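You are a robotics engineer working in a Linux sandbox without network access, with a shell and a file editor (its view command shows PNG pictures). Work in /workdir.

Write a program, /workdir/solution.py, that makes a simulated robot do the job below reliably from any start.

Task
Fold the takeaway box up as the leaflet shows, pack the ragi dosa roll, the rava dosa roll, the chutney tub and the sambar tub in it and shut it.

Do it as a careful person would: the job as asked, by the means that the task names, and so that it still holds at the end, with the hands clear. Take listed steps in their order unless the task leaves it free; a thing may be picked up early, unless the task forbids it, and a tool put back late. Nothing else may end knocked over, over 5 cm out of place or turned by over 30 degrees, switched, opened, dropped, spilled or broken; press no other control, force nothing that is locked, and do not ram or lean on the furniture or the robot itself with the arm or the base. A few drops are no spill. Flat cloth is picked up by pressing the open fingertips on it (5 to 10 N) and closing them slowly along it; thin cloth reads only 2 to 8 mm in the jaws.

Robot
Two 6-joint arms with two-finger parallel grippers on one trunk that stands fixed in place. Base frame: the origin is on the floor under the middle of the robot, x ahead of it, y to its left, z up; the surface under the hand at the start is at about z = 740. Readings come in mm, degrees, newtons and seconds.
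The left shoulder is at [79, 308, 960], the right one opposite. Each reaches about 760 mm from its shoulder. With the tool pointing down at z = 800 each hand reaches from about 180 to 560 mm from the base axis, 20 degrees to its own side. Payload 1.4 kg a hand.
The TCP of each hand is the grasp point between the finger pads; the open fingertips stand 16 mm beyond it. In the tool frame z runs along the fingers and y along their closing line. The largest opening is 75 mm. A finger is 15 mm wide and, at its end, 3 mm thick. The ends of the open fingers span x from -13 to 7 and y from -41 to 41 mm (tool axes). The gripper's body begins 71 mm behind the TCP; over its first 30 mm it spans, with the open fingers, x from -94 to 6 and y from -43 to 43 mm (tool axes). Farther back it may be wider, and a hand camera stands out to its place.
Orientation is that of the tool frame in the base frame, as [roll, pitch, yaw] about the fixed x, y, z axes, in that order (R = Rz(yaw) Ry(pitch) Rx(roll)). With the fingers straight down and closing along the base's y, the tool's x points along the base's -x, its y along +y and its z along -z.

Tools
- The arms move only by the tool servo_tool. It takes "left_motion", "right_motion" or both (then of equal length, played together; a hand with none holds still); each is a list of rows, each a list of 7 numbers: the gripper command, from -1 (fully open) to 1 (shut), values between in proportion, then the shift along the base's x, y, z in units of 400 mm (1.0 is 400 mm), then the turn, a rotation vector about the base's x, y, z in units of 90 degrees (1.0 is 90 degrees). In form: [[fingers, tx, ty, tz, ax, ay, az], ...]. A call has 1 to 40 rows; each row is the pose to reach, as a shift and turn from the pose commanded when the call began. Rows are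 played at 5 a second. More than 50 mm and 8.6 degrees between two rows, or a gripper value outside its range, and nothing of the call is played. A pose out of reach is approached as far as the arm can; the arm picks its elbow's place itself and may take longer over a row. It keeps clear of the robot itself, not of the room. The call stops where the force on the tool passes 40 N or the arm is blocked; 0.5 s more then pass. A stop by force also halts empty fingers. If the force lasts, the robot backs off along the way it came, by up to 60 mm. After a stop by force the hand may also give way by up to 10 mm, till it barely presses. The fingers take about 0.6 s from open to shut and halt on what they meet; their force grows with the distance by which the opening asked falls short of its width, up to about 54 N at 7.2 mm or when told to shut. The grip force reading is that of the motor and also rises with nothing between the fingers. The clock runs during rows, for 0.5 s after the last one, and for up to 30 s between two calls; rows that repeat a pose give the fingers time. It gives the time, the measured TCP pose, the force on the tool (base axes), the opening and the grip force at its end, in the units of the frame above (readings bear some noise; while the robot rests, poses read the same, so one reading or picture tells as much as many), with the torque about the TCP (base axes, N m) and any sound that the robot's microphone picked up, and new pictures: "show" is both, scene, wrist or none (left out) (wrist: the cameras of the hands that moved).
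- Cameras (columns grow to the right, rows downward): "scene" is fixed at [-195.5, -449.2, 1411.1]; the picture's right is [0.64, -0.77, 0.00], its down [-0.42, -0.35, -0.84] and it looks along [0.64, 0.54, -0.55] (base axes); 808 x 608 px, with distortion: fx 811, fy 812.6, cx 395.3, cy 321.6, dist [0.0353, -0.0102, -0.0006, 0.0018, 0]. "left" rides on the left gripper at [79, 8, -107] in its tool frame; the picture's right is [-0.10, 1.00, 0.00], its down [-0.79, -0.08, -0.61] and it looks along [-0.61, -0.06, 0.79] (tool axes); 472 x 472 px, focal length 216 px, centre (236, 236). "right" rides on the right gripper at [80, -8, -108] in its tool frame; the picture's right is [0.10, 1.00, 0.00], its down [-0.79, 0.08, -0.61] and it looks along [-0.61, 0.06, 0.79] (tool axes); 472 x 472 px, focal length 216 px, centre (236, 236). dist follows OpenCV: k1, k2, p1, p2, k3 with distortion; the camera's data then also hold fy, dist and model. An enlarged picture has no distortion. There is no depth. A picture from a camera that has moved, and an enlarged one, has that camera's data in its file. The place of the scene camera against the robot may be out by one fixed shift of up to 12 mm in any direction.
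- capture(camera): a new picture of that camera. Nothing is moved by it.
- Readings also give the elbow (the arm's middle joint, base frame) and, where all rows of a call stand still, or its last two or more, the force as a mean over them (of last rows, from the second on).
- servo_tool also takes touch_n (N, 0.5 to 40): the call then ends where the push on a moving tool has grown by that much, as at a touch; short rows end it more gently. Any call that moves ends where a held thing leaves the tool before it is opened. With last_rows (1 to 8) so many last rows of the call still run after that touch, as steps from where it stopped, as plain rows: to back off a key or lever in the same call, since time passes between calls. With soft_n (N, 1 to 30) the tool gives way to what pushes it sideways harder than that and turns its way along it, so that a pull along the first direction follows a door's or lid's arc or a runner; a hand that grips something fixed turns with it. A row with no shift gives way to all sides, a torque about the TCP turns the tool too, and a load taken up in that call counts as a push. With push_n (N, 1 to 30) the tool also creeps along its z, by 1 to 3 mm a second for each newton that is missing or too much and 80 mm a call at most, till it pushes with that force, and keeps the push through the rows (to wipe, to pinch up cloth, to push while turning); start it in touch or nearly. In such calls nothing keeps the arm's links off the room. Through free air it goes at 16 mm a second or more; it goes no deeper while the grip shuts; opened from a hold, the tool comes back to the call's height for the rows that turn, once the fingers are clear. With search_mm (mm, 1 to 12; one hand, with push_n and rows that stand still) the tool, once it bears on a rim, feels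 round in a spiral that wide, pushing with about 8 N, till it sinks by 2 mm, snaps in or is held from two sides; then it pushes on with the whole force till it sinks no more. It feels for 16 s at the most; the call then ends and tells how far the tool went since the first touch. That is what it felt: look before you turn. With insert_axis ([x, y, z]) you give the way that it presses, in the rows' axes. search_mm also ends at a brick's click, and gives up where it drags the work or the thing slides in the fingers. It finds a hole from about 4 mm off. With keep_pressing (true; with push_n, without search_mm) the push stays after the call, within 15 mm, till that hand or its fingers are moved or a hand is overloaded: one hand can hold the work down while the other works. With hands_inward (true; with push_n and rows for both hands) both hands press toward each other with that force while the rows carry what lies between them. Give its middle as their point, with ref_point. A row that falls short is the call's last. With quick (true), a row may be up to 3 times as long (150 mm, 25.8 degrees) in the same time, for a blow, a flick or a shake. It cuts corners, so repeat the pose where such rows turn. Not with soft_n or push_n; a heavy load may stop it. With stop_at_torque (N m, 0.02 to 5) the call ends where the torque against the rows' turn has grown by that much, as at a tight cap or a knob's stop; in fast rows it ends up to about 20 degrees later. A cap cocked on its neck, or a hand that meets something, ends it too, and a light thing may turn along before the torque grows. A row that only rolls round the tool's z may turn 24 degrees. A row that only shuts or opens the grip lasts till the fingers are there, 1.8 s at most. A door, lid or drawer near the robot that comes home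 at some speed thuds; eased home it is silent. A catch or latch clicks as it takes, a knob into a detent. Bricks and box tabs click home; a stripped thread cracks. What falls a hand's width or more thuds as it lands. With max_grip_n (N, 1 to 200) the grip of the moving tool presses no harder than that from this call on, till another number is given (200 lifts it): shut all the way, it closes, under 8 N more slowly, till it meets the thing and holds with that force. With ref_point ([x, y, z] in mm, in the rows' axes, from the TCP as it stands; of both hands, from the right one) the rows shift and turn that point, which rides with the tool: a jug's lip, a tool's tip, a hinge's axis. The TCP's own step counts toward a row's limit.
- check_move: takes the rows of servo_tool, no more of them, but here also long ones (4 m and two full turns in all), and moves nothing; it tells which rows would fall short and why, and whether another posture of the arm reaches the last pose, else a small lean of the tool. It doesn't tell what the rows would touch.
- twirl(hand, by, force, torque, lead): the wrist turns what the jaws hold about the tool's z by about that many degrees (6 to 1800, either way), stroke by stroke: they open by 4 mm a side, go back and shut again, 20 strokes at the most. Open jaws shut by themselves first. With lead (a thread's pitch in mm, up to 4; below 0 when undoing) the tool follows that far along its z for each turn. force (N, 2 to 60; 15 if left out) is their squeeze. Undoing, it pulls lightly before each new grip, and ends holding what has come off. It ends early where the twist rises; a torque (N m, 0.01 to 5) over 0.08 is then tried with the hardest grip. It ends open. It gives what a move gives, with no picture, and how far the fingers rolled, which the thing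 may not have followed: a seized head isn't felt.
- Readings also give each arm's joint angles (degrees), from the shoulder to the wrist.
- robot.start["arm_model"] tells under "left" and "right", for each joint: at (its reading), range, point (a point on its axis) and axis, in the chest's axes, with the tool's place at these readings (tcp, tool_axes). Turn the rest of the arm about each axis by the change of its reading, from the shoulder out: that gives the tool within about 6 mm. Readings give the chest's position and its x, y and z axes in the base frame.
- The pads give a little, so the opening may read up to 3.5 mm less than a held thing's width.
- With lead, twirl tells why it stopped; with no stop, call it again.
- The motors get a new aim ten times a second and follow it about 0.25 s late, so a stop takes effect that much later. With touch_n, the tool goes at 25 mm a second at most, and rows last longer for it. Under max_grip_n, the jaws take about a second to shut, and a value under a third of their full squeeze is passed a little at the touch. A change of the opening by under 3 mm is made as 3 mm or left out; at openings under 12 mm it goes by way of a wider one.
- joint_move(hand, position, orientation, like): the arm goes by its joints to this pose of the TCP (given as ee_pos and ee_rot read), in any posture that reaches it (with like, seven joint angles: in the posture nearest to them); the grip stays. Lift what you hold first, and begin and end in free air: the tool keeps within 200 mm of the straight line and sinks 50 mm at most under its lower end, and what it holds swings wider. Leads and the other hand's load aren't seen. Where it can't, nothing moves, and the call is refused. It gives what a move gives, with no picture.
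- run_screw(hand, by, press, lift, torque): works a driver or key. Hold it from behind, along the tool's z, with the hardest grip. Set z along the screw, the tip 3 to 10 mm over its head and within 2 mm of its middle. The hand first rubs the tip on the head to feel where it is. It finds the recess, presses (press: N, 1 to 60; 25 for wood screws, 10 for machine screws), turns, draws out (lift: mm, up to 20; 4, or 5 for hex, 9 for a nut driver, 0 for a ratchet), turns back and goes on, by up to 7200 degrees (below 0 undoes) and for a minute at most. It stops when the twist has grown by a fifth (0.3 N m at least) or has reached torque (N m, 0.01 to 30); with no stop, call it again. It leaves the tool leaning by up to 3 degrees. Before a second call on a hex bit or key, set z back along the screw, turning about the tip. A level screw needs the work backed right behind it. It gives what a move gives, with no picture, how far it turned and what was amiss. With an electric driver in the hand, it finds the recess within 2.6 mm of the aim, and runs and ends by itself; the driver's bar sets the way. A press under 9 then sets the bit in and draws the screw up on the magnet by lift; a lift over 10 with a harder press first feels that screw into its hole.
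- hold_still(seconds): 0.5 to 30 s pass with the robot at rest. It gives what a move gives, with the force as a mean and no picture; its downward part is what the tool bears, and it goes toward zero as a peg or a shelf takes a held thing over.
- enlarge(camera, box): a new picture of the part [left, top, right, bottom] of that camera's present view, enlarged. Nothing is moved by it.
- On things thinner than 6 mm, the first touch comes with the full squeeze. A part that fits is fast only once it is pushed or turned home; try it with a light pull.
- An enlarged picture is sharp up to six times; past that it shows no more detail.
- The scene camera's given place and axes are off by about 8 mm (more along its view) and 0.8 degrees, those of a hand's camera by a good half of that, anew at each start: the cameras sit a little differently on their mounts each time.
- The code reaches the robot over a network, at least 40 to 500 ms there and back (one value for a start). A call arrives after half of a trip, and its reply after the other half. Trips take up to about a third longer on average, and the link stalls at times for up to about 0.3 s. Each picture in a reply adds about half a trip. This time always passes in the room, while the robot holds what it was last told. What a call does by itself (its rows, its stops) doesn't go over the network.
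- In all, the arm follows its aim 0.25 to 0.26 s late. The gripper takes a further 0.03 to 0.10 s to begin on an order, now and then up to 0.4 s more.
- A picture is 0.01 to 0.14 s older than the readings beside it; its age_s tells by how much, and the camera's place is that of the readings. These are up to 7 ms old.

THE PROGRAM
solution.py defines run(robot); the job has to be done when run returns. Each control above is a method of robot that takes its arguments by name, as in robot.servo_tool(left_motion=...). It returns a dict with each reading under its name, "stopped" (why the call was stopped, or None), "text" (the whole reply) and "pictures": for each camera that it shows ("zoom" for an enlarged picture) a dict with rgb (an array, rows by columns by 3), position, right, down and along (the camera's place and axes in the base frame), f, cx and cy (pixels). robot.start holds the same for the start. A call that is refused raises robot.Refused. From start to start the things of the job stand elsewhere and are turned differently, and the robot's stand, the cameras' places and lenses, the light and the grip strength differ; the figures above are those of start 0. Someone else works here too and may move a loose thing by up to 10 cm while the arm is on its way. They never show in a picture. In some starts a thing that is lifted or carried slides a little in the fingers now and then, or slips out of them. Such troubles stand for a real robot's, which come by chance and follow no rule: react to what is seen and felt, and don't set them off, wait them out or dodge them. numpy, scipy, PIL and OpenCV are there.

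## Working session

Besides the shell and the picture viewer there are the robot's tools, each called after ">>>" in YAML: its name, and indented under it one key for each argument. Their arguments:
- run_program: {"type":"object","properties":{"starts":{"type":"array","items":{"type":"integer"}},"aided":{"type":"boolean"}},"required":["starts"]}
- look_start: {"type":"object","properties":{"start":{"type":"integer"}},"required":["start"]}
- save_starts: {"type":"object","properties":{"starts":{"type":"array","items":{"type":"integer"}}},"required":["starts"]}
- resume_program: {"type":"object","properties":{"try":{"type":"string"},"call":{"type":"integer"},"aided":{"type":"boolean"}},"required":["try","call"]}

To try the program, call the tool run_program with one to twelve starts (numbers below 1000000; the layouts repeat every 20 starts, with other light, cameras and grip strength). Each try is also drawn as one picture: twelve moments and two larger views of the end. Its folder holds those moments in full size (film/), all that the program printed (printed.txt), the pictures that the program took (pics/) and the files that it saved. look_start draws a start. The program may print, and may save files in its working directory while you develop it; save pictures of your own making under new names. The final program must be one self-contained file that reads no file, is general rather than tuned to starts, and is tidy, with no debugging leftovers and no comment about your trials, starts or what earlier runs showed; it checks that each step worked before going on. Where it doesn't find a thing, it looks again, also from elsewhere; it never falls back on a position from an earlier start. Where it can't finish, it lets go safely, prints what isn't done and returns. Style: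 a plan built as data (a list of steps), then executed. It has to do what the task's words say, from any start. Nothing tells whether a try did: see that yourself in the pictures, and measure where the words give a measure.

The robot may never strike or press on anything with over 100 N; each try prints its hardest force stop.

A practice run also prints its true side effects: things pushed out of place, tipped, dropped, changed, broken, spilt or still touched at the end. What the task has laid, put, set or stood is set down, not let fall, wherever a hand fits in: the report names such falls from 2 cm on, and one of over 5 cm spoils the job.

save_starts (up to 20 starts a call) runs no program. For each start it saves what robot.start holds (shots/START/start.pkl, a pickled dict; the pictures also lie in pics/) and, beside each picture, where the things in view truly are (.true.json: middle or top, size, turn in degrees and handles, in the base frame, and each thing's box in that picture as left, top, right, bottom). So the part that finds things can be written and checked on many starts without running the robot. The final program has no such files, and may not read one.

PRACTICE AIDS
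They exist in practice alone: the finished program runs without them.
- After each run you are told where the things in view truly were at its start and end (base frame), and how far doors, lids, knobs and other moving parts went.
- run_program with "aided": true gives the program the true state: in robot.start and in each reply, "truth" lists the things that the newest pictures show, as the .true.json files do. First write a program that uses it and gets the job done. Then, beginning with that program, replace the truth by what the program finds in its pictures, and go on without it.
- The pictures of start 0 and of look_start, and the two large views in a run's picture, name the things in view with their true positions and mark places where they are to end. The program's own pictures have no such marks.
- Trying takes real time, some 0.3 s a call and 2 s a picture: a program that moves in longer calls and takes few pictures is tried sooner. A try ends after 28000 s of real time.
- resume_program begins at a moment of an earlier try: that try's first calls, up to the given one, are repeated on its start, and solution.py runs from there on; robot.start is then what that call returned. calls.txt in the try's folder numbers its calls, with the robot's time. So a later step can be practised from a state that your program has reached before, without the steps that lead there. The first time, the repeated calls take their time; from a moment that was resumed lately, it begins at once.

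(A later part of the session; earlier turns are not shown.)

>>> run_program:
  starts: [5,4,13]
  aided: true

```text
start 5: the program crashed; ended at 5 s after 3 calls; force stops 0; side effects: none; picture: runs/069_start5/film.png
truly, at the start (base frame, mm): takeaway box middle [407.0, 28.0, 741.0], turned 161.0 degrees; ragi dosa roll middle [550.0, -489.0, 756.0], turned -71.0 degrees; takeaway box inside top [406.0, 26.0, 743.0], turned 161.0 degrees; rava dosa roll middle [568.0, -547.0, 756.0], turned -74.0 degrees; chutney tub middle [325.0, 354.0, 754.0], turned 168.0 degrees; sambar tub middle [636.0, 238.0, 754.0], turned 30.0 degrees; takeaway box lid middle [328.0, -200.0, 741.0], turned to 0.0 degrees (shut 90.0, open 0.0); takeaway box lid flap middle [290.0, -308.0, 741.0], turned to 0.0 degrees (shut 90.0, open 0.0); takeaway box left lid wing middle [428.0, -239.0, 741.0], turned to 0.0 degrees (shut 90.0, open 0.0); takeaway box right lid wing middle [224.0, -168.0, 741.0], turned to 0.0 degrees (shut 90.0, open 0.0); takeaway box back wall middle [366.0, -89.0, 741.0], turned to -0.0 degrees (shut 90.0, open 0.0); takeaway box left back ear middle [478.0, -127.0, 742.0], turned to 0.0 degrees (shut 90.0, open 0.0); takeaway box right back ear middle [255.0, -50.0, 742.0], turned to 0.0 degrees (shut 90.0, open 0.0); takeaway box right front ear middle [335.0, 182.0, 741.0], turned to 0.0 degrees (shut 90.0, open 0.0); takeaway box left side middle [518.0, -11.0, 741.0], turned to -0.0 degrees (shut 90.0, open 0.0); takeaway box right side middle [295.0, 66.0, 741.0], turned to -0.0 degrees (shut 90.0, open 0.0)
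truly, at the end (base frame, mm): takeaway box middle [407.0, 28.0, 741.0], turned 161.0 degrees; ragi dosa roll middle [550.0, -489.0, 756.0], turned -71.0 degrees; rava dosa roll middle [568.0, -547.0, 756.0], turned -74.0 degrees; chutney tub middle [325.0, 354.0, 754.0], turned 168.0 degrees; sambar tub middle [636.0, 238.0, 754.0], turned 30.0 degrees; takeaway box lid flap middle [290.0, -308.0, 741.0], turned to 0.0 degrees (shut 90.0, open 0.0); takeaway box lid middle [328.0, -200.0, 741.0], turned to 0.0 degrees (shut 90.0, open 0.0); takeaway box left lid wing middle [428.0, -239.0, 741.0], turned to 0.0 degrees (shut 90.0, open 0.0); takeaway box right lid wing middle [224.0, -168.0, 741.0], turned to 0.0 degrees (shut 90.0, open 0.0); takeaway box inner wall middle [466.0, 200.0, 741.0], turned to 0.0 degrees (shut 90.0, open 0.0); steel dosa platter middle [559.0, -518.0, 744.0], turned -73.0 degrees; takeaway box right front ear middle [335.0, 182.0, 741.0], turned to 0.0 degrees (shut 90.0, open 0.0); takeaway box wall top middle [457.0, 172.0, 741.0], turned to 0.0 degrees (shut 90.0, open 0.0); takeaway box back wall middle [366.0, -89.0, 741.0], turned to -0.0 degrees (shut 90.0, open 0.0); takeaway box front wall middle [447.0, 144.0, 741.0], turned to 0.0 degrees (shut 90.0, open 0.0); takeaway box left back ear middle [478.0, -127.0, 742.0], turned to 0.0 degrees (shut 90.0, open 0.0)
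truly, parts that move: takeaway box lid turns from 90 (shut) to 0 (open) degrees: 0 at the start, 0 to 0 on the way, 0 at the end; takeaway box lid flap turns from 90 (shut) to 0 (open) degrees: 0 at the start, 0 to 0 on the way, 0 at the end; takeaway box left lid wing turns from 90 (shut) to 0 (open) degrees: 0 at the start, 0 to 0 on the way, 0 at the end; takeaway box right lid wing turns from 90 (shut) to 0 (open) degrees: 0 at the start, 0 to 0 on the way, 0 at the end; takeaway box back wall turns from 90 (shut) to 0 (open) degrees: -0 at the start, -0 to -0 on the way, -0 at the end; takeaway box left back ear turns from 90 (shut) to 0 (open) degrees: 0 at the start, 0 to 0 on the way, 0 at the end; takeaway box right back ear turns from 90 (shut) to 0 (open) degrees: 0 at the start, 0 to 0 on the way, 0 at the end; takeaway box right front ear turns from 90 (shut) to 0 (open) degrees: 0 at the start, 0 to 0 on the way, 0 at the end
Traceback (most recent call last):
  File "solution.py", line 2110, in run
    _run(robot)
    ~~~~^^^^^^^
  File "solution.py", line 2021, in run
    cell.explore(offset)
    ~~~~~~~~~~~~^^^^^^^^
  File "solution.py", line 911, in explore
    self.box, pictures, views = None, self.sweep(offset), []
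                                      ~~~~~~~~~~^^^^^^^^
  File "solution.py", line 905, in sweep
    pictures.append(self.picture(hand))
                    ~~~~~~~~~~~~^^^^^^
  File "solution.py", line 2085, in _shot
    out = _picture(cell, hand); absorb(cell.arms.reading)
  File "solution.py", line 892, in picture
    return self.arms.reading["pictures"][hand], hand, self.arms.joints(hand), self.arms.balls(OTHER[hand])
                                                      ~~~~~~~~~~~~~~~~^^^^^^
  File "solution.py", line 312, in joints
    R = Rotation.from_euler("xyz", self.reading[hand + "_ee_rot"], degrees=True).as_matrix()
                                   ~~~~~~~~~~~~^^^^^^^^^^^^^^^^^^
KeyError: 'left_ee_rot'

start 4: the program crashed; ended at 5 s after 3 calls; force stops 0; side effects: none; picture: runs/069_start4/film.png
truly, at the start (base frame, mm): takeaway box middle [378.0, 45.0, 741.0], turned 178.0 degrees; ragi dosa roll middle [562.0, -424.0, 756.0], turned -138.0 degrees; takeaway box inside top [378.0, 43.0, 743.0], turned 178.0 degrees; rava dosa roll middle [516.0, -462.0, 756.0], turned -141.0 degrees; chutney tub middle [393.0, 341.0, 754.0], turned -67.0 degrees; sambar tub middle [485.0, 417.0, 754.0], turned 84.0 degrees; takeaway box right front ear middle [265.0, 173.0, 741.0], turned to -0.0 degrees (shut 90.0, open 0.0); takeaway box front wall middle [383.0, 168.0, 741.0], turned to -0.0 degrees (shut 90.0, open 0.0); takeaway box right lid wing middle [259.0, -195.0, 741.0], turned to 0.0 degrees (shut 90.0, open 0.0); takeaway box right side middle [260.0, 50.0, 741.0], turned to 0.0 degrees (shut 90.0, open 0.0); takeaway box wall top middle [384.0, 198.0, 741.0], turned to -0.0 degrees (shut 90.0, open 0.0); takeaway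 box lid middle [367.0, -196.0, 741.0], turned to 0.0 degrees (shut 90.0, open 0.0); takeaway box right back ear middle [254.0, -72.0, 741.0], turned to 0.0 degrees (shut 90.0, open 0.0); takeaway box inner wall middle [386.0, 227.0, 741.0], turned to -0.0 degrees (shut 90.0, open 0.0); takeaway box back wall middle [372.0, -78.0, 741.0], turned to -0.0 degrees (shut 90.0, open 0.0); takeaway box lid flap middle [362.0, -309.0, 741.0], turned to 0.0 degrees (shut 90.0, open 0.0)
truly, at the end (base frame, mm): takeaway box middle [378.0, 45.0, 741.0], turned 178.0 degrees; ragi dosa roll middle [562.0, -424.0, 756.0], turned -138.0 degrees; takeaway box inside top [378.0, 43.0, 743.0], turned 178.0 degrees; rava dosa roll middle [516.0, -462.0, 756.0], turned -141.0 degrees; chutney tub middle [393.0, 341.0, 754.0], turned -67.0 degrees; sambar tub middle [485.0, 417.0, 754.0], turned 84.0 degrees; takeaway box lid flap middle [362.0, -309.0, 741.0], turned to 0.0 degrees (shut 90.0, open 0.0); takeaway box right lid wing middle [259.0, -195.0, 741.0], turned to 0.0 degrees (shut 90.0, open 0.0); takeaway box lid middle [367.0, -196.0, 741.0], turned to 0.0 degrees (shut 90.0, open 0.0); steel dosa platter middle [539.0, -443.0, 744.0], turned -140.0 degrees; takeaway box left lid wing middle [475.0, -204.0, 741.0], turned to 0.0 degrees (shut 90.0, open 0.0); takeaway box inner wall middle [386.0, 227.0, 741.0], turned to -0.0 degrees (shut 90.0, open 0.0); takeaway box wall top middle [384.0, 198.0, 741.0], turned to -0.0 degrees (shut 90.0, open 0.0); takeaway box front wall middle [383.0, 168.0, 741.0], turned to -0.0 degrees (shut 90.0, open 0.0); takeaway box right back ear middle [254.0, -72.0, 741.0], turned to 0.0 degrees (shut 90.0, open 0.0); takeaway box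 back wall middle [372.0, -78.0, 741.0], turned to -0.0 degrees (shut 90.0, open 0.0)
truly, parts that move: takeaway box right front ear turns from 90 (shut) to 0 (open) degrees: -0 at the start, -0 to -0 on the way, -0 at the end; takeaway box front wall turns from 90 (shut) to 0 (open) degrees: -0 at the start, -0 to -0 on the way, -0 at the end; takeaway box right lid wing turns from 90 (shut) to 0 (open) degrees: 0 at the start, 0 to 0 on the way, 0 at the end; takeaway box right side turns from 90 (shut) to 0 (open) degrees: 0 at the start, 0 to 0 on the way, 0 at the end; takeaway box wall top turns from 90 (shut) to 0 (open) degrees: -0 at the start, -0 to -0 on the way, -0 at the end; takeaway box lid turns from 90 (shut) to 0 (open) degrees: 0 at the start, 0 to 0 on the way, 0 at the end; takeaway box right back ear turns from 90 (shut) to 0 (open) degrees: 0 at the start, 0 to 0 on the way, 0 at the end; takeaway box inner wall turns from 90 (shut) to 0 (open) degrees: -0 at the start, -0 to -0 on the way, -0 at the end
Traceback (most recent call last):
  File "solution.py", line 2110, in run
    _run(robot)
    ~~~~^^^^^^^
  File "solution.py", line 2021, in run
    cell.explore(offset)
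    ~~~~~~~~~~~~^^^^^^^^
  File "solution.py", line 911, in explore
    self.box, pictures, views = None, self.sweep(offset), []
                                      ~~~~~~~~~~^^^^^^^^
  File "solution.py", line 905, in sweep
    pictures.append(self.picture(hand))
                    ~~~~~~~~~~~~^^^^^^
  File "solution.py", line 2085, in _shot
    out = _picture(cell, hand); absorb(cell.arms.reading)
  File "solution.py", line 892, in picture
    return self.arms.reading["pictures"][hand], hand, self.arms.joints(hand), self.arms.balls(OTHER[hand])
                                                      ~~~~~~~~~~~~~~~~^^^^^^
  File "solution.py", line 312, in joints
    R = Rotation.from_euler("xyz", self.reading[hand + "_ee_rot"], degrees=True).as_matrix()
                                   ~~~~~~~~~~~~^^^^^^^^^^^^^^^^^^
KeyError: 'left_ee_rot'

start 13: the program crashed; ended at 4 s after 3 calls; force stops 0; side effects: none; picture: runs/069_start13/film.png
truly, at the start (base frame, mm): takeaway box middle [446.0, 59.0, 741.0], turned 149.0 degrees; ragi dosa roll middle [572.0, -518.0, 756.0], turned -151.0 degrees; takeaway box inside top [445.0, 57.0, 743.0], turned 149.0 degrees; rava dosa roll middle [518.0, -545.0, 756.0], turned -154.0 degrees; chutney tub middle [396.0, 349.0, 754.0], turned 160.0 degrees; sambar tub middle [618.0, 324.0, 754.0], turned -48.0 degrees; takeaway box right side middle [345.0, 119.0, 741.0], turned to 0.0 degrees (shut 90.0, open 0.0); takeaway box right back ear middle [282.0, 14.0, 741.0], turned to 0.0 degrees (shut 90.0, open 0.0); takeaway box right front ear middle [407.0, 224.0, 741.0], turned to -0.0 degrees (shut 90.0, open 0.0); takeaway box back wall middle [383.0, -47.0, 741.0], turned to -0.0 degrees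 (shut 90.0, open 0.0); takeaway box front wall middle [509.0, 165.0, 741.0], turned to -0.0 degrees (shut 90.0, open 0.0); takeaway box wall top middle [524.0, 191.0, 741.0], turned to -0.0 degrees (shut 90.0, open 0.0); takeaway box right lid wing middle [229.0, -97.0, 741.0], turned to 0.0 degrees (shut 90.0, open 0.0); takeaway box inner wall middle [539.0, 216.0, 741.0], turned to -0.0 degrees (shut 90.0, open 0.0); takeaway box left side middle [548.0, -1.0, 741.0], turned to 0.0 degrees (shut 90.0, open 0.0); takeaway box lid middle [323.0, -149.0, 741.0], turned to 0.0 degrees (shut 90.0, open 0.0)
truly, at the end (base frame, mm): takeaway box middle [446.0, 59.0, 741.0], turned 149.0 degrees; ragi dosa roll middle [572.0, -518.0, 756.0], turned -151.0 degrees; takeaway box inside top [445.0, 57.0, 743.0], turned 149.0 degrees; rava dosa roll middle [518.0, -545.0, 756.0], turned -154.0 degrees; chutney tub middle [396.0, 349.0, 754.0], turned 160.0 degrees; sambar tub middle [618.0, 324.0, 754.0], turned -48.0 degrees; takeaway box lid flap middle [265.0, -246.0, 741.0], turned to 0.0 degrees (shut 90.0, open 0.0); takeaway box left lid wing middle [414.0, -207.0, 741.0], turned to 0.0 degrees (shut 90.0, open 0.0); takeaway box lid middle [323.0, -149.0, 741.0], turned to 0.0 degrees (shut 90.0, open 0.0); takeaway box right front ear middle [407.0, 224.0, 741.0], turned to -0.0 degrees (shut 90.0, open 0.0); steel dosa platter middle [545.0, -531.0, 744.0], turned -153.0 degrees; takeaway box right lid wing middle [229.0, -97.0, 741.0], turned to 0.0 degrees (shut 90.0, open 0.0); takeaway box inner wall middle [539.0, 216.0, 741.0], turned to -0.0 degrees (shut 90.0, open 0.0); takeaway box wall top middle [524.0, 191.0, 741.0], turned to -0.0 degrees (shut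 90.0, open 0.0); takeaway box front wall middle [509.0, 165.0, 741.0], turned to -0.0 degrees (shut 90.0, open 0.0); takeaway box right side middle [345.0, 119.0, 741.0], turned to 0.0 degrees (shut 90.0, open 0.0)
truly, parts that move: takeaway box right side turns from 90 (shut) to 0 (open) degrees: 0 at the start, 0 to 0 on the way, 0 at the end; takeaway box right back ear turns from 90 (shut) to 0 (open) degrees: 0 at the start, 0 to 0 on the way, 0 at the end; takeaway box right front ear turns from 90 (shut) to 0 (open) degrees: -0 at the start, -0 to -0 on the way, -0 at the end; takeaway box back wall turns from 90 (shut) to 0 (open) degrees: -0 at the start, -0 to -0 on the way, -0 at the end; takeaway box front wall turns from 90 (shut) to 0 (open) degrees: -0 at the start, -0 to -0 on the way, -0 at the end; takeaway box wall top turns from 90 (shut) to 0 (open) degrees: -0 at the start, -0 to -0 on the way, -0 at the end; takeaway box right lid wing turns from 90 (shut) to 0 (open) degrees: 0 at the start, 0 to 0 on the way, 0 at the end; takeaway box inner wall turns from 90 (shut) to 0 (open) degrees: -0 at the start, -0 to -0 on the way, -0 at the end
Traceback (most recent call last):
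  File "solution.py", line 2110, in run
    _run(robot)
    ~~~~^^^^^^^
  File "solution.py", line 2021, in run
    cell.explore(offset)
    ~~~~~~~~~~~~^^^^^^^^
  File "solution.py", line 911, in explore
    self.box, pictures, views = None, self.sweep(offset), []
                                      ~~~~~~~~~~^^^^^^^^
  File "solution.py", line 905, in sweep
    pictures.append(self.picture(hand))
                    ~~~~~~~~~~~~^^^^^^
  File "solution.py", line 2085, in _shot
    out = _picture(cell, hand); absorb(cell.arms.reading)
  File "solution.py", line 892, in picture
    return self.arms.reading["pictures"][hand], hand, self.arms.joints(hand), self.arms.balls(OTHER[hand])
                                                      ~~~~~~~~~~~~~~~~^^^^^^
  File "solution.py", line 312, in joints
    R = Rotation.from_euler("xyz", self.reading[hand + "_ee_rot"], degrees=True).as_matrix()
                                   ~~~~~~~~~~~~^^^^^^^^^^^^^^^^^^
KeyError: 'left_ee_rot'
```

```bash
ls /workdir/runs | tail -3
```

```text
069_start13
069_start4
069_start5
```

```bash
cd /workdir && ls && wc -l s/*.py && cat mk.sh && cat s/e_cell.py
```

```text
__pycache__
exp.py
log.pkl
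mk.sh
old
ops.py
pics
runs
s
s_bak1
shots
solution.py
src
start0
tmp
   182 s/a_kin.py
   103 s/b_box.py
   136 s/c_arms.py
   402 s/d_eyes.py
   367 s/e_cell.py
   753 s/f_ops.py
    92 s/g_plan.py
    77 s/z_dev.py
  2112 total
#!/bin/sh
# mk.sh: development build; mk.sh final: the program without its development aids
cd /workdir
if [ "$1" = final ]; then
  cat s/a_kin.py s/b_box.py s/c_arms.py s/d_eyes.py s/e_cell.py s/f_ops.py s/g_plan.py | grep -vE '^\s*(note|note_box|note_state|trace)\(' > solution.py
else
  cat s/a_kin.py s/b_box.py s/c_arms.py s/d_eyes.py s/e_cell.py s/f_ops.py s/g_plan.py exp.py s/z_dev.py > solution.py
fi
python3 -m py_compile solution.py

# ------------------------------------------------------------ the workplace

GOOD = 14.0  # margin with which a planned move counts as safe
STAND = 165.0  # the robot's stand reaches out this far over the table
UNSEEN = 530.0  # the hands go no farther out before the table has been seen
SURE = 0.6  # how well a picture has to bear the box out


def fan(leans, azimuths=range(0, 360, 30), cameras=range(0, 360, 30)):
    """Tool axes that point down, or lean from that, in every direction."""
    ways = [(0, 0)] * (0 in leans) + [(lean, a) for lean in leans if lean for a in azimuths]
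    lean, azimuth, camera = np.array([(*way, c) for way in ways for c in cameras], float).T
    return aim(mix(-UP, heading(azimuth), lean), heading(camera)), lean


class Cell:
    """The robot, and what it knows of the table before it."""

    def __init__(self, robot):
        self.robot, self.arms = robot, Arms(robot)
        self.box, self.level, self.table_edge = None, TABLE, 0.0
        self.things, self.packed = {}, {}  # those on the table, and the (u, v, turn) of those in the box
        self.fixtures = np.array(list(itertools.product([UNSEEN], range(-700, 701, 20), TABLE + np.arange(0, 360, 20))))
        self.mirrored = False  # whether the blank lay with its front wall to the right
        self.cameras = {}  # each hand's tint and mount
        self.lost = None  # where a thing was last had, if it is neither on the table nor in the box now

    def contents(self, box=None):
        box = box or self.box
        return {name: Thing(name, *box.at(u, v)[:2], box.yaw + yaw, TABLE + CARD) for name, (u, v, yaw) in self.packed.items()}

    def clutter(self, *without):
        """Points on all that is neither the box nor in it."""
        return np.vstack([self.fixtures] + [thing.points for name, thing in self.things.items() if name not in without])

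    def tree(self, box=None, without=()):
        box_points = [] if box is None else [box.points(without)]
        return cKDTree(np.vstack([self.clutter()] + box_points))

    def travel(self, hand, tip, R, width):
        self.arms.travel(hand, tip, R, width, self.tree(self.box), self.level)

    def park(self, *hands):
        for hand in hands or HANDS:
            if norm(self.arms.sent(hand)[0] - PARKED[hand][0]) > 5:
                self.travel(hand, *PARKED[hand], self.arms.jaws[hand])

    def vantage(self, hand, points, wanted, distances=(300, 360, 420), camera=180):
        """Bring a hand's camera to where it sees these points along a wanted direction; False if it can't."""
        R = np.tile(fan((0, 10, 20, 30, 40, 50), range(0, 360, 20))[0], (len(distances), 1, 1))
        distance = np.repeat(distances, len(R) // len(distances))
        sight = mix(R[..., 2], -R[..., 0], 11)
        eyes = (points.min(axis=0) + points.max(axis=0)) / 2 - times(distance, sight)
        tips = eyes - R @ CAMERA
        balls, margin = body(hand, tips, R, OPEN)
        room = np.minimum(arm_gap(balls, self.arms.balls(OTHER[hand])), clearance(balls, self.tree(self.box)) - 15)
        margin = np.minimum(np.minimum(margin, room), tips[:, 2] - self.level - 60)
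        x, y, z = np.moveaxis((points[::len(points) // 80 + 1] - eyes[:, None]) @ R, -1, 0)
        shown = ((x < 0.14 * z) & (x > -0.55 * z) & (np.abs(y) < 0.8 * z - 0.6 * x)).mean(axis=1)
        score = 80 * shown - 40 * norm(sight - wanted) + 4 * R[..., 0] @ heading(camera) - 0.08 * distance
        best = np.argmax(score + 10 * np.minimum(margin, 15))
        if margin[best] > 5:
            self.travel(hand, tips[best], R[best], OPEN)
        return margin[best] > 5

    def picture(self, hand):
        self.arms.reading = self.robot.capture(camera=hand)
        return self.arms.reading["pictures"][hand], hand, self.arms.joints(hand), self.arms.balls(OTHER[hand])

    def look(self, hand):
        return View(*self.picture(hand), *self.cameras[hand])

    def sweep(self, offset=0):
        """Pictures of the whole table."""
        pictures = []
        for hand, s in zip(HANDS, (1, -1)):
            self.park(OTHER[hand])
            for x, y in ((560, 430 + offset), (290, 430 + offset), (290, 110 + offset), (560, 110 + offset)):
                row = np.linspace([x, s * y - 300, TABLE], [x, s * y + 300, TABLE], 21)
                if self.vantage(hand, row, unit(row[10] - [230, s * (0.8 * y + 30), 1120]), (340 + 0.2 * x,)):
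                    pictures.append(self.picture(hand))
        self.park()
        return pictures

    def explore(self, offset):
        """Find the blank, the things and the leaflet, and learn from the blank how cameras and joints are off."""
        self.box, pictures, views = None, self.sweep(offset), []
        for hand in HANDS:
            tint = tint_of([picture for picture, by, _, _ in pictures if by == hand])
            own = [picture for picture in pictures if picture[1] == hand]
            mounts = np.array([View(*picture, tint, np.zeros(3)).mount_error() for picture in own])
            self.cameras[hand] = tint, np.ma.median(np.ma.masked_invalid(mounts), axis=0).filled(0)
            views += [View(*picture, *self.cameras[hand]) for picture in own]
        card = [(from_above(views, lambda view: view.card - 0.5, TABLE), stencil(420, blank_shape))]
        guess, found = match(card, range(0, 360, 5))[0], []
        for place in (guess, match(card, guess[2] + np.arange(150, 211, 5))[0]):
            box = calibrate(Box(*place, TABLE), views)
            found.append((likeness(box, views), box))
        self.box = calibrate(max(found, key=lambda pair: pair[0])[1], views)
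        self.take_stock(views)
        for hand, s in zip(HANDS, (1, -1)):
            for azimuth, camera in ((-90, 90), (-20, 270)):
                if self.vantage(hand, self.box.points(), mix(-UP, heading(s * azimuth), 35), (280, 320), s * camera):
                    views.append(self.look(hand))
            self.park(hand)
        self.box = calibrate(self.box, views)
        if min(fits(self.box, view) for view in views) < SURE:
            raise Trouble("the pictures do not agree on where the blank lies")
        self.take_stock(views)

    def take_stock(self, views):
        missing = [name for name in LOOKS if not self.spot(name, views)]
        known = np.vstack([self.box.points()] + [thing.points for thing in self.things.values()])
        self.table_edge, self.fixtures = read_table(views, known)
        if missing:
            raise Trouble(f"the {missing[0]} is not to be seen")

    def spot(self, name, views, least=0.3):
        """Note where the pictures show a thing, on the table or in the box; False if they don't."""
        place, score = spot(name, views)
        note("spot", name[:4], place, round(float(score), 2), quiet=True)
        if score < least:
            return False
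        box, platter = self.box, self.things.get("platter")
        u, v, _ = (np.r_[place[:2], TABLE] - box.origin) @ np.column_stack([box.U, box.V, UP])
        self.things.pop(name, None), self.packed.pop(name, None)
        if abs(u) < SIDE_U and abs(v) < END_V and box.angles["inner wall"] > 60:
            self.packed[name] = u, v, place[2] - box.yaw
        else:
            on_platter = name != "platter" and platter and norm(place[:2] - platter.foot[:2]) < 70
            self.things[name] = Thing(name, *place, TABLE + (4 if on_platter else 0))
        return True

    def seek(self, name, near):
        """Look for a thing from above: near these points first, then all over the table."""
        for point in near:
            points = point + 110 * heading(np.arange(0, 360, 30))
            for hand in sorted(HANDS, key=lambda hand: norm(point - SHOULDER[hand])):
                found = self.vantage(hand, points, -UP, (290, 340)) and self.spot(name, [self.look(hand)])
                self.park(hand)
                if found:
                    return
        if not self.spot(name, [View(*picture, *self.cameras[picture[1]]) for picture in self.sweep()]):
            raise Trouble(f"the {name} is not to be seen")

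    def survey(self, loose=()):
        """Look the box over from both sides, and from farther off if it is not as expected."""
        for distances, lean, groups in (((300, 360, 420), 30, loose), ((440,), 12, [*loose, *ALL_CREASES]), ((400,), 45, loose)):
            views = []
            for hand in HANDS:
                toward = unit((self.box.origin - SHOULDER[hand]) * [0.4, 1, 0])
                if self.vantage(hand, self.box.points(), mix(-UP, toward, lean), distances):
                    views.append(self.look(hand))
                self.park(hand)
            if self.box.angles["lid"] < 50:
                for name in LOOKS:
                    self.spot(name, views, 0.55)
                for view in views:
                    view.hide(np.vstack([thing.points for thing in self.contents().values()] or [view.eye]), 8)
            self.box = find_again(self.box, views, groups)
            note_box("survey", self, views)
            if views and min(fits(self.box, view) for view in views) > SURE:
                return
        raise Trouble("the box cannot be made out")

    def confirm(self, hand, *loose, held=None):
        """See from where a hand stands now just how the box lies to it."""
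        view = self.look(hand)
        others = [thing.points for thing in self.contents().values() if self.box.angles["lid"] < 50]
        view.hide(np.vstack(others + [view.eye if held is None else held]), 10)
        box = refine(self.box, [view], (12, 9, 7, 5, 4, 3), dict.fromkeys(loose, 4.0), drift=10)
        note_box("confirm", self, [view], box)
        if fits(box, view) < SURE or norm(box.origin - self.box.origin) > 30:
            raise Trouble("the box is not where it was")
        self.box, self.arms.bias[hand] = box, view.error[3:]

    def retreat(self):
        """Let go, take both hands away from whatever they are at, and park them."""
        arms, tree = self.arms, self.tree(self.box)
        for hand in sorted(HANDS, key=lambda hand: -arms.pose(hand)[0][2]):
            tip, R = arms.pose(hand)
            width = min(arms.width(hand) + 26 * (arms.width(hand) > arms.jaws[hand] + 0.8), OPEN)
            ways = unit([-R[:, 2], UP - R[:, 2], UP, *(UP + heading(a) for a in range(0, 360, 45))])
            balls, margin = body(hand, tip + times([[25], [50], [75]], ways), R * np.ones((3, len(ways), 1, 1)), width)
            room = np.minimum(clearance(balls, tree), arm_gap(balls, arms.balls(OTHER[hand]))).clip(max=25).mean(axis=0)
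            if clearance(body(hand, tip, R, width)[0], tree) > 40 and tip[2] > self.level + 60:
                continue
            for way in ways[np.argsort(-room - 3 * np.minimum(margin.min(axis=0), 0) + np.arange(len(ways)).clip(max=3) * 2)][:4]:
                with contextlib.suppress(Trouble):
                    arms.go(hand, (arms.pose(hand)[0], R, width), step=15, rest=3, max_grip_n=200)
                    arms.go(hand, (tip + 75 * way,), step=15)
                    break
        for hand in HANDS * 2:
            with contextlib.suppress(Trouble):
                self.park(hand)

    def free(self, box, poses):
        """Room round the box at each of these (x, y, yaw), and whether the table bears it there."""
        local = (box.points()[::5] - box.origin) @ np.column_stack([box.U, box.V, UP])
        x, y, yaw = np.asarray(poses, float).T
        points = (np.stack([x, y, np.full_like(x, self.level)], axis=-1)[:, None] + times(local[:, 2], UP)
                  + local[:, :1] * heading(yaw)[:, None] + local[:, 1:2] * heading(yaw + 90)[:, None])
        room = self.tree().query(points, distance_upper_bound=100)[0].min(axis=1)
        chest = (points[..., 0] - STAND + 60 * (local[:, 2] < 15)).min(axis=1)
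        borne = x - SIDE_U * np.abs(cos(yaw)) - END_V * np.abs(sin(yaw)) - self.table_edge + 30
        return np.minimum(np.minimum(room, chest), borne)


def judge(hand, tips, R, widths, forces, tree):
    """Balls that a hand sweeps in a piece of work, as it is and as it is commanded, and its least margin."""
    balls, margin = body(hand, tips, R, widths)
    aimed, aimed_margin = body(hand, *pushing(hand, tips, R, forces), widths)
    least = min(margin.min(), aimed_margin.min() + 8, clearance(balls, tree).min() * 2)
    return np.concatenate([balls, aimed]), least


class Hold:
    """One hand's shut fingers pressing the box to the table while the other works."""
    AXES, LEANS = fan((0, 15, 28, 40))

    def __init__(self, cell, box, hand, spots, work, weight, later=(), push=0 * UP):
        self.cell, self.hand, self.weight = cell, hand, weight
        tips = np.repeat(box.at(*np.transpose(spots), CARD), len(self.AXES), axis=0)
        R = np.tile(self.AXES, (len(spots), 1, 1))
        tips[:, 2] += overhang(R)
        cost = np.tile(self.LEANS, len(spots)) * 0.3 + np.repeat(np.arange(len(spots)), len(self.AXES))
        balls, margin = body(hand, tips, R, 0)
        self.margin = -100.0
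        keep = margin > 0
        if not keep.any():
            return
        tips, R, cost, balls, margin = tips[keep], R[keep], cost[keep], balls[keep], margin[keep]
        aimed_tips, aimed_R = pushing(hand, tips, R, -weight * UP - push)
        aimed, aimed_margin = body(hand, aimed_tips, aimed_R, 0)
        tree = cKDTree(np.vstack([cell.clutter()] + [state.points(without=("base",)) for state in (box, *later)]))
        for lift in (45, 90):
            margin = np.minimum(margin, body(hand, tips + UP * lift, R, 0)[1] + 10)
        margin = np.minimum.reduce([margin + 10, aimed_margin + 15] + [
            2 * clearance(balls + UP * lift, tree, skip_fingertips=True) for lift in (0, 30, 60, 90)])
        keep = np.argsort(-margin)[:max(1, np.sum(margin > 4))]
        margin = np.minimum.reduce([margin[keep], arm_gap(balls[keep], work) + 10, arm_gap(aimed[keep], work) + 10])
        best = np.argmax(np.minimum(margin, 26) - cost[keep] - 0.12 * norm(aimed_tips - tips)[keep])
        self.margin, self.tip, self.R = margin[best], tips[keep[best]], R[keep[best]]

    def against(self, push):
        """The row that holds the box against the other hand's push."""
        return pushing(self.hand, self.tip, self.R, -self.weight * UP - 0.6 * push * [1, 1, 0])

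    def down(self):
        cell, hand = self.cell, self.hand
        cell.travel(hand, self.tip + UP * 90, self.R, 0)
        cell.confirm(hand)
        cell.arms.go(hand, (self.tip + UP * 40,), (self.tip + UP * 8,), step=20)
        cell.arms.go(hand, pushing(hand, self.tip - UP * 2, self.R, -7 * UP), step=5, rest=1)
        self.tip = cell.arms.pose(hand)[0]
        cell.arms.go(hand, self.against(0 * UP), step=8)

    def off(self):
        tip = self.cell.arms.pose(self.hand)[0]
        self.cell.arms.go(self.hand, (tip, self.R), (tip + UP * 10,), (tip + UP * 90,), step=16)


class Lane:
    """The upright plane across a crease, in which a hand pushes a panel over: x runs inward, z up."""

    def __init__(self, cell, hand, crease, inward, camera):
        self.cell, self.hand, self.crease, self.inward = cell, hand, crease, inward
        self.camera, self.hold = camera, None

    def point(self, x, z):
        return self.crease + times(x, self.inward) + times(z, UP)

    def pose(self, x, z, lean, width, finger=-1):
        """The hand's pose with its outer (-1) or inner (1) finger at a point."""
        R = aim(mix(-UP, self.inward, lean), self.camera * np.cross(self.inward, UP))
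        return self.point(x, z) - times(finger * width / 2, mix(self.inward, UP, lean)), R

    def judge(self, rows, tree):
        """Rate rows of (x, z, lean, opening, push inward, push up)."""
        x, z, lean, width, push, lift = np.array(rows, float).T
        return judge(self.hand, *self.pose(x, z, lean, width), width, times(push, self.inward) + times(lift, UP), tree)

    def finger(self, finger=-1):
        tip, R = self.cell.arms.pose(self.hand)
        return tip + finger * R[:, 1] * np.sign(R[:, 1] @ self.inward) * self.cell.arms.width(self.hand) / 2

    def where(self, finger=-1):
        offset = self.finger(finger) - self.crease
        return np.array([offset @ self.inward, offset[2]])

    def felt(self, finger=-1):
        force = self.cell.arms.force(self.hand, self.finger(finger))
        return np.array([force @ self.inward, force[2]])

    def stroke(self, rows, finger=-1, step=9, rest=0, **options):
        """Go through rows of (x, z, lean, opening, push inward, push up) in one go."""
        forces = [self.inward * row[4] + UP * row[5] for row in rows]
        paths = {self.hand: [(*pushing(self.hand, *self.pose(*row[:4], finger), force, self.point(*row[:2])), row[3])
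                             for row, force in zip(rows, forces)]}
        if self.hold:
            paths[self.hold.hand] = [self.hold.against(force) for force in forces]
        self.cell.arms.move(paths, step, rest, **options)
        trace(self, finger)

    def put(self, x, z, lean, width, force=(0, 0), **options):
        self.stroke([(x, z, lean, width, *force)], **options)

    def track(self, x, z, lean, width, least, most, finger=-1, rest=0):
        """Go to a point, making up for the force met so far, within bounds."""
        self.put(x, z, lean, width, np.clip(self.felt(finger), least, most), finger=finger, rest=rest)

    def feel_table(self, x, lean, width):
        """Lower the outer finger to the table, and count heights from there."""
        below = overhang(self.pose(x, 0, lean, width)[1]) * (width == 0)
        self.put(x, below + 18, lean, width, step=20)
        for z in below + np.array([4, 0, -4, -8, -12]):
            self.put(x, z, lean, width, rest=1)
            if self.where()[1] > z + 2.5:
                break
        self.crease = self.crease + UP * (self.where()[1] - below)


class WallGrip:
    """A hand gripping a standing wall, to shift or tilt the box by it."""

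    def __init__(self, cell, box, hands, walls, motion, work=None):
        """motion: the turns and shifts, as (R, t), that the box is to go through."""
        self.cell, self.margin, best = cell, -100.0, -1e9
        turns, shifts = map(np.array, zip(*motion))
        for wall, along in walls:
            _, crease, away, _ = PANELS[wall]
            flat = np.add(crease, np.multiply(away, 28)) + along * np.abs(away[::-1])
            tip = box.on(wall, flat) if wall != "front wall" else box.at(along, -EAR_V, 27)
            line = box.U * away[1] - box.V * away[0]
            tree = cell.tree(box, without=(wall, "wall top", "inner wall") if wall == "front wall" else (wall,))
            for hand, camera, lean in itertools.product(hands, (1, -1), (0, 15, -15, 30, -30)):
                R = aim(mix(-UP, line, lean), camera * line)
                before, margin = body(hand, tip - np.outer((0, 30, 65), R[:, 2]), R * np.ones((3, 1, 1)), 44)
                balls, on_way = body(hand, turns @ tip + shifts, turns @ R, 10)
                after = body(hand, turns[-1] @ (tip - 60 * R[:, 2]) + shifts[-1], turns[-1] @ R, 30)[1]
                margin = min(margin.min(), on_way.min(), after)
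                if margin < 0:
                    continue
                others = body(OTHER[hand], *PARKED[OTHER[hand]], OPEN)[0] if work is None else work
                margin = min(margin + 5, arm_gap(balls, others).min() + 10, 2 * clearance(before, tree).min() + 10)
                score = min(margin, 30) - 0.25 * abs(lean) - 0.02 * abs(along)
                if score > best:
                    best, self.margin, self.hand, self.tip, self.R, self.box = score, margin, hand, tip, R, box
                    self.thickness = 9 if wall == "front wall" else CARD

    def take(self):
        cell, hand = self.cell, self.hand
        cell.travel(hand, self.tip - 65 * self.R[:, 2], self.R, 44)
        cell.confirm(hand)
        shift, spin = self.box.change_to(cell.box)
        self.tip, self.R = spin @ self.tip + shift, spin @ self.R
        cell.arms.go(hand, (self.tip - 50 * self.R[:, 2], self.R), (self.tip,), step=25)
        cell.arms.go(hand, (None, None, 0), rest=3)
        if not 0.8 < cell.arms.width(hand) < self.thickness + 4:
            raise Trouble("the wall is not in the jaws")

    def let_go(self):
        tip, R = self.cell.arms.sent(self.hand)
        self.cell.arms.go(self.hand, (tip, R, 32), rest=2)
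        self.cell.arms.go(self.hand, (tip - 65 * R[:, 2],), step=25)
```

```bash
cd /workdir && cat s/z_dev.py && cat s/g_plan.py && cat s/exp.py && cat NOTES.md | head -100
```

```text
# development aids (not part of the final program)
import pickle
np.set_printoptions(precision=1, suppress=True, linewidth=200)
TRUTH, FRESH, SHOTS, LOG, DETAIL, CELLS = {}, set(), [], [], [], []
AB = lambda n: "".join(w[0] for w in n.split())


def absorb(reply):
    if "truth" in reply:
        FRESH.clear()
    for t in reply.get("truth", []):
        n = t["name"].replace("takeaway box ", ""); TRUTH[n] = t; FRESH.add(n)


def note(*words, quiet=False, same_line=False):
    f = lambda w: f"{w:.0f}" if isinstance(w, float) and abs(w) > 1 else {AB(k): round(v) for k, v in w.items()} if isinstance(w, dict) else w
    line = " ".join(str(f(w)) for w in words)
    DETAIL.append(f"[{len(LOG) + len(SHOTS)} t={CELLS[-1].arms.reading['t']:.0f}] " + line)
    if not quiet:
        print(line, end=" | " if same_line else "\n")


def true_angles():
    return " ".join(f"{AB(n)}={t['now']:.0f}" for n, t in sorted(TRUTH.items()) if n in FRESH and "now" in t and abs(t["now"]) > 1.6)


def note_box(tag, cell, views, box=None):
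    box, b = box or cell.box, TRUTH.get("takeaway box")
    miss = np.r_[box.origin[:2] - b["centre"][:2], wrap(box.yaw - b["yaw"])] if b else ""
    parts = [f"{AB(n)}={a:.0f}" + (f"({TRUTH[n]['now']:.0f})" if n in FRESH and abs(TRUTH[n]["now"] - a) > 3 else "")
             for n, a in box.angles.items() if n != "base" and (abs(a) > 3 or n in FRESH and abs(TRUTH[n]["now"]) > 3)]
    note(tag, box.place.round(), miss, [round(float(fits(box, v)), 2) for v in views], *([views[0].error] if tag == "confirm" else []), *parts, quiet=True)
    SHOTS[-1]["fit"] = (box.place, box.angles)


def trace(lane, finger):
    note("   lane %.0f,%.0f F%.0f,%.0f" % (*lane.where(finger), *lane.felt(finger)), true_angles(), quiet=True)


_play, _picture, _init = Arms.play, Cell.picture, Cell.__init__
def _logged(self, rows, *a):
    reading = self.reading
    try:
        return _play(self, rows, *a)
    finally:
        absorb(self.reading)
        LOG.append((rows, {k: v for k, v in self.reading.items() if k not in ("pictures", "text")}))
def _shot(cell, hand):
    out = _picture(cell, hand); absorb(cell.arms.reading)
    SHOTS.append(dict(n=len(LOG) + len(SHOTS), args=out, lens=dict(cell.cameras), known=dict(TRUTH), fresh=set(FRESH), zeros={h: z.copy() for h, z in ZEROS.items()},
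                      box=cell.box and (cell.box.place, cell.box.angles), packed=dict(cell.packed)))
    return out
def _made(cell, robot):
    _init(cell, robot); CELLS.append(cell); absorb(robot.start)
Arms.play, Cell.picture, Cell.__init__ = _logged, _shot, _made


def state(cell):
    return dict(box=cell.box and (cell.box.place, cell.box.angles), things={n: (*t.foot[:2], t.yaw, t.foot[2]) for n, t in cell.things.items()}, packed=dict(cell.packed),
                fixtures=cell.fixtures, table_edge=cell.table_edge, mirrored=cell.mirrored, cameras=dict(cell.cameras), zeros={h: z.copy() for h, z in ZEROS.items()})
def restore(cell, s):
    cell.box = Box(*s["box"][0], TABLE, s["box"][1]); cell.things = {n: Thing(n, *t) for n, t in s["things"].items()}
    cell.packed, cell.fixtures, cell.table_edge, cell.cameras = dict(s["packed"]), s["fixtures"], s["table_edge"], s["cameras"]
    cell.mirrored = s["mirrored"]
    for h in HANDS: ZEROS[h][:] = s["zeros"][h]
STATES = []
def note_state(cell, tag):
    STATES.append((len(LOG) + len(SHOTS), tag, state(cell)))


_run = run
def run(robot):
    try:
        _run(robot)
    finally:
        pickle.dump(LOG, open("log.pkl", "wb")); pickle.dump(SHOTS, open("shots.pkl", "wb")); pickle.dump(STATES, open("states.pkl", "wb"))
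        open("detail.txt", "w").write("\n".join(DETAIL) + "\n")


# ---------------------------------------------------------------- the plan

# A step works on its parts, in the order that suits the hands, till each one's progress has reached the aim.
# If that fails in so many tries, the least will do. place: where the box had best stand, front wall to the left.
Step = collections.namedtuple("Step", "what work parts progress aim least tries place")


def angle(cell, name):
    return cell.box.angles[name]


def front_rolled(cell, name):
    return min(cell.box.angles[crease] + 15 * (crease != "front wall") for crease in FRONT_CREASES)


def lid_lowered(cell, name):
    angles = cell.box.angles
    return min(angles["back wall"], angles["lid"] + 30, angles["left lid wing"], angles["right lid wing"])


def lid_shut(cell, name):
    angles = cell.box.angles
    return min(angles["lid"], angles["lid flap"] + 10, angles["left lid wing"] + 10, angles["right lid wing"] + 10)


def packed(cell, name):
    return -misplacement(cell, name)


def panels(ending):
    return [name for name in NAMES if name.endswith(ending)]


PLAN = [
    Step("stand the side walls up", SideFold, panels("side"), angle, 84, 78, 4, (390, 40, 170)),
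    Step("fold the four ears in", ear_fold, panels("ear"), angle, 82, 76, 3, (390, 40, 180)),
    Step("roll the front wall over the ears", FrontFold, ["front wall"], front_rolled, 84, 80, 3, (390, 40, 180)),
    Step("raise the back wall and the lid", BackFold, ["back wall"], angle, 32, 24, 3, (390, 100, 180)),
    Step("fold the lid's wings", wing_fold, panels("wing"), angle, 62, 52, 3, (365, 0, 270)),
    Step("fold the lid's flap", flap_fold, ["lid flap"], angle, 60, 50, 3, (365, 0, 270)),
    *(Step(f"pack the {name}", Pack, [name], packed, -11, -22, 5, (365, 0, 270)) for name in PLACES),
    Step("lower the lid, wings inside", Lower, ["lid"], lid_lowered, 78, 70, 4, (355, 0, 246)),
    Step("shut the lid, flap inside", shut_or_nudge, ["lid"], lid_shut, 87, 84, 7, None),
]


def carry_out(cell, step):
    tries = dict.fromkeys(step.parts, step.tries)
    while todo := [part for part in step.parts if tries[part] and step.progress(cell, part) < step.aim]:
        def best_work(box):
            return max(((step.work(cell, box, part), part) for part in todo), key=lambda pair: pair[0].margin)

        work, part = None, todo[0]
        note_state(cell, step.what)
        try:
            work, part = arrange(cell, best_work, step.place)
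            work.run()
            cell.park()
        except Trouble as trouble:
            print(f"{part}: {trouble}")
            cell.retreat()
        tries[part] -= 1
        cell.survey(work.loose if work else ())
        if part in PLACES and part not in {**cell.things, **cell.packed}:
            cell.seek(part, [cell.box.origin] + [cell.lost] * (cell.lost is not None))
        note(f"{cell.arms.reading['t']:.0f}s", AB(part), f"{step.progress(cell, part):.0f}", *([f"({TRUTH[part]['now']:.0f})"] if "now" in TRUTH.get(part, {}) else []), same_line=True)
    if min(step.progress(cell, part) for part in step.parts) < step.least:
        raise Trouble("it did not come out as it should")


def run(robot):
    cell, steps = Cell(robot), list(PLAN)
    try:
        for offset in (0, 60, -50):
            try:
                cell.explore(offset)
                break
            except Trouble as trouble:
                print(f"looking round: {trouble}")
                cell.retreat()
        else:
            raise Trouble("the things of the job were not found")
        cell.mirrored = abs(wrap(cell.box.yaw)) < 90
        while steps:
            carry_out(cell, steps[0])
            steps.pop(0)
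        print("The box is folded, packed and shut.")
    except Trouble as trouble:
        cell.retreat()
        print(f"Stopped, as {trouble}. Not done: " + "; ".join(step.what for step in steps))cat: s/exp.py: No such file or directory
```

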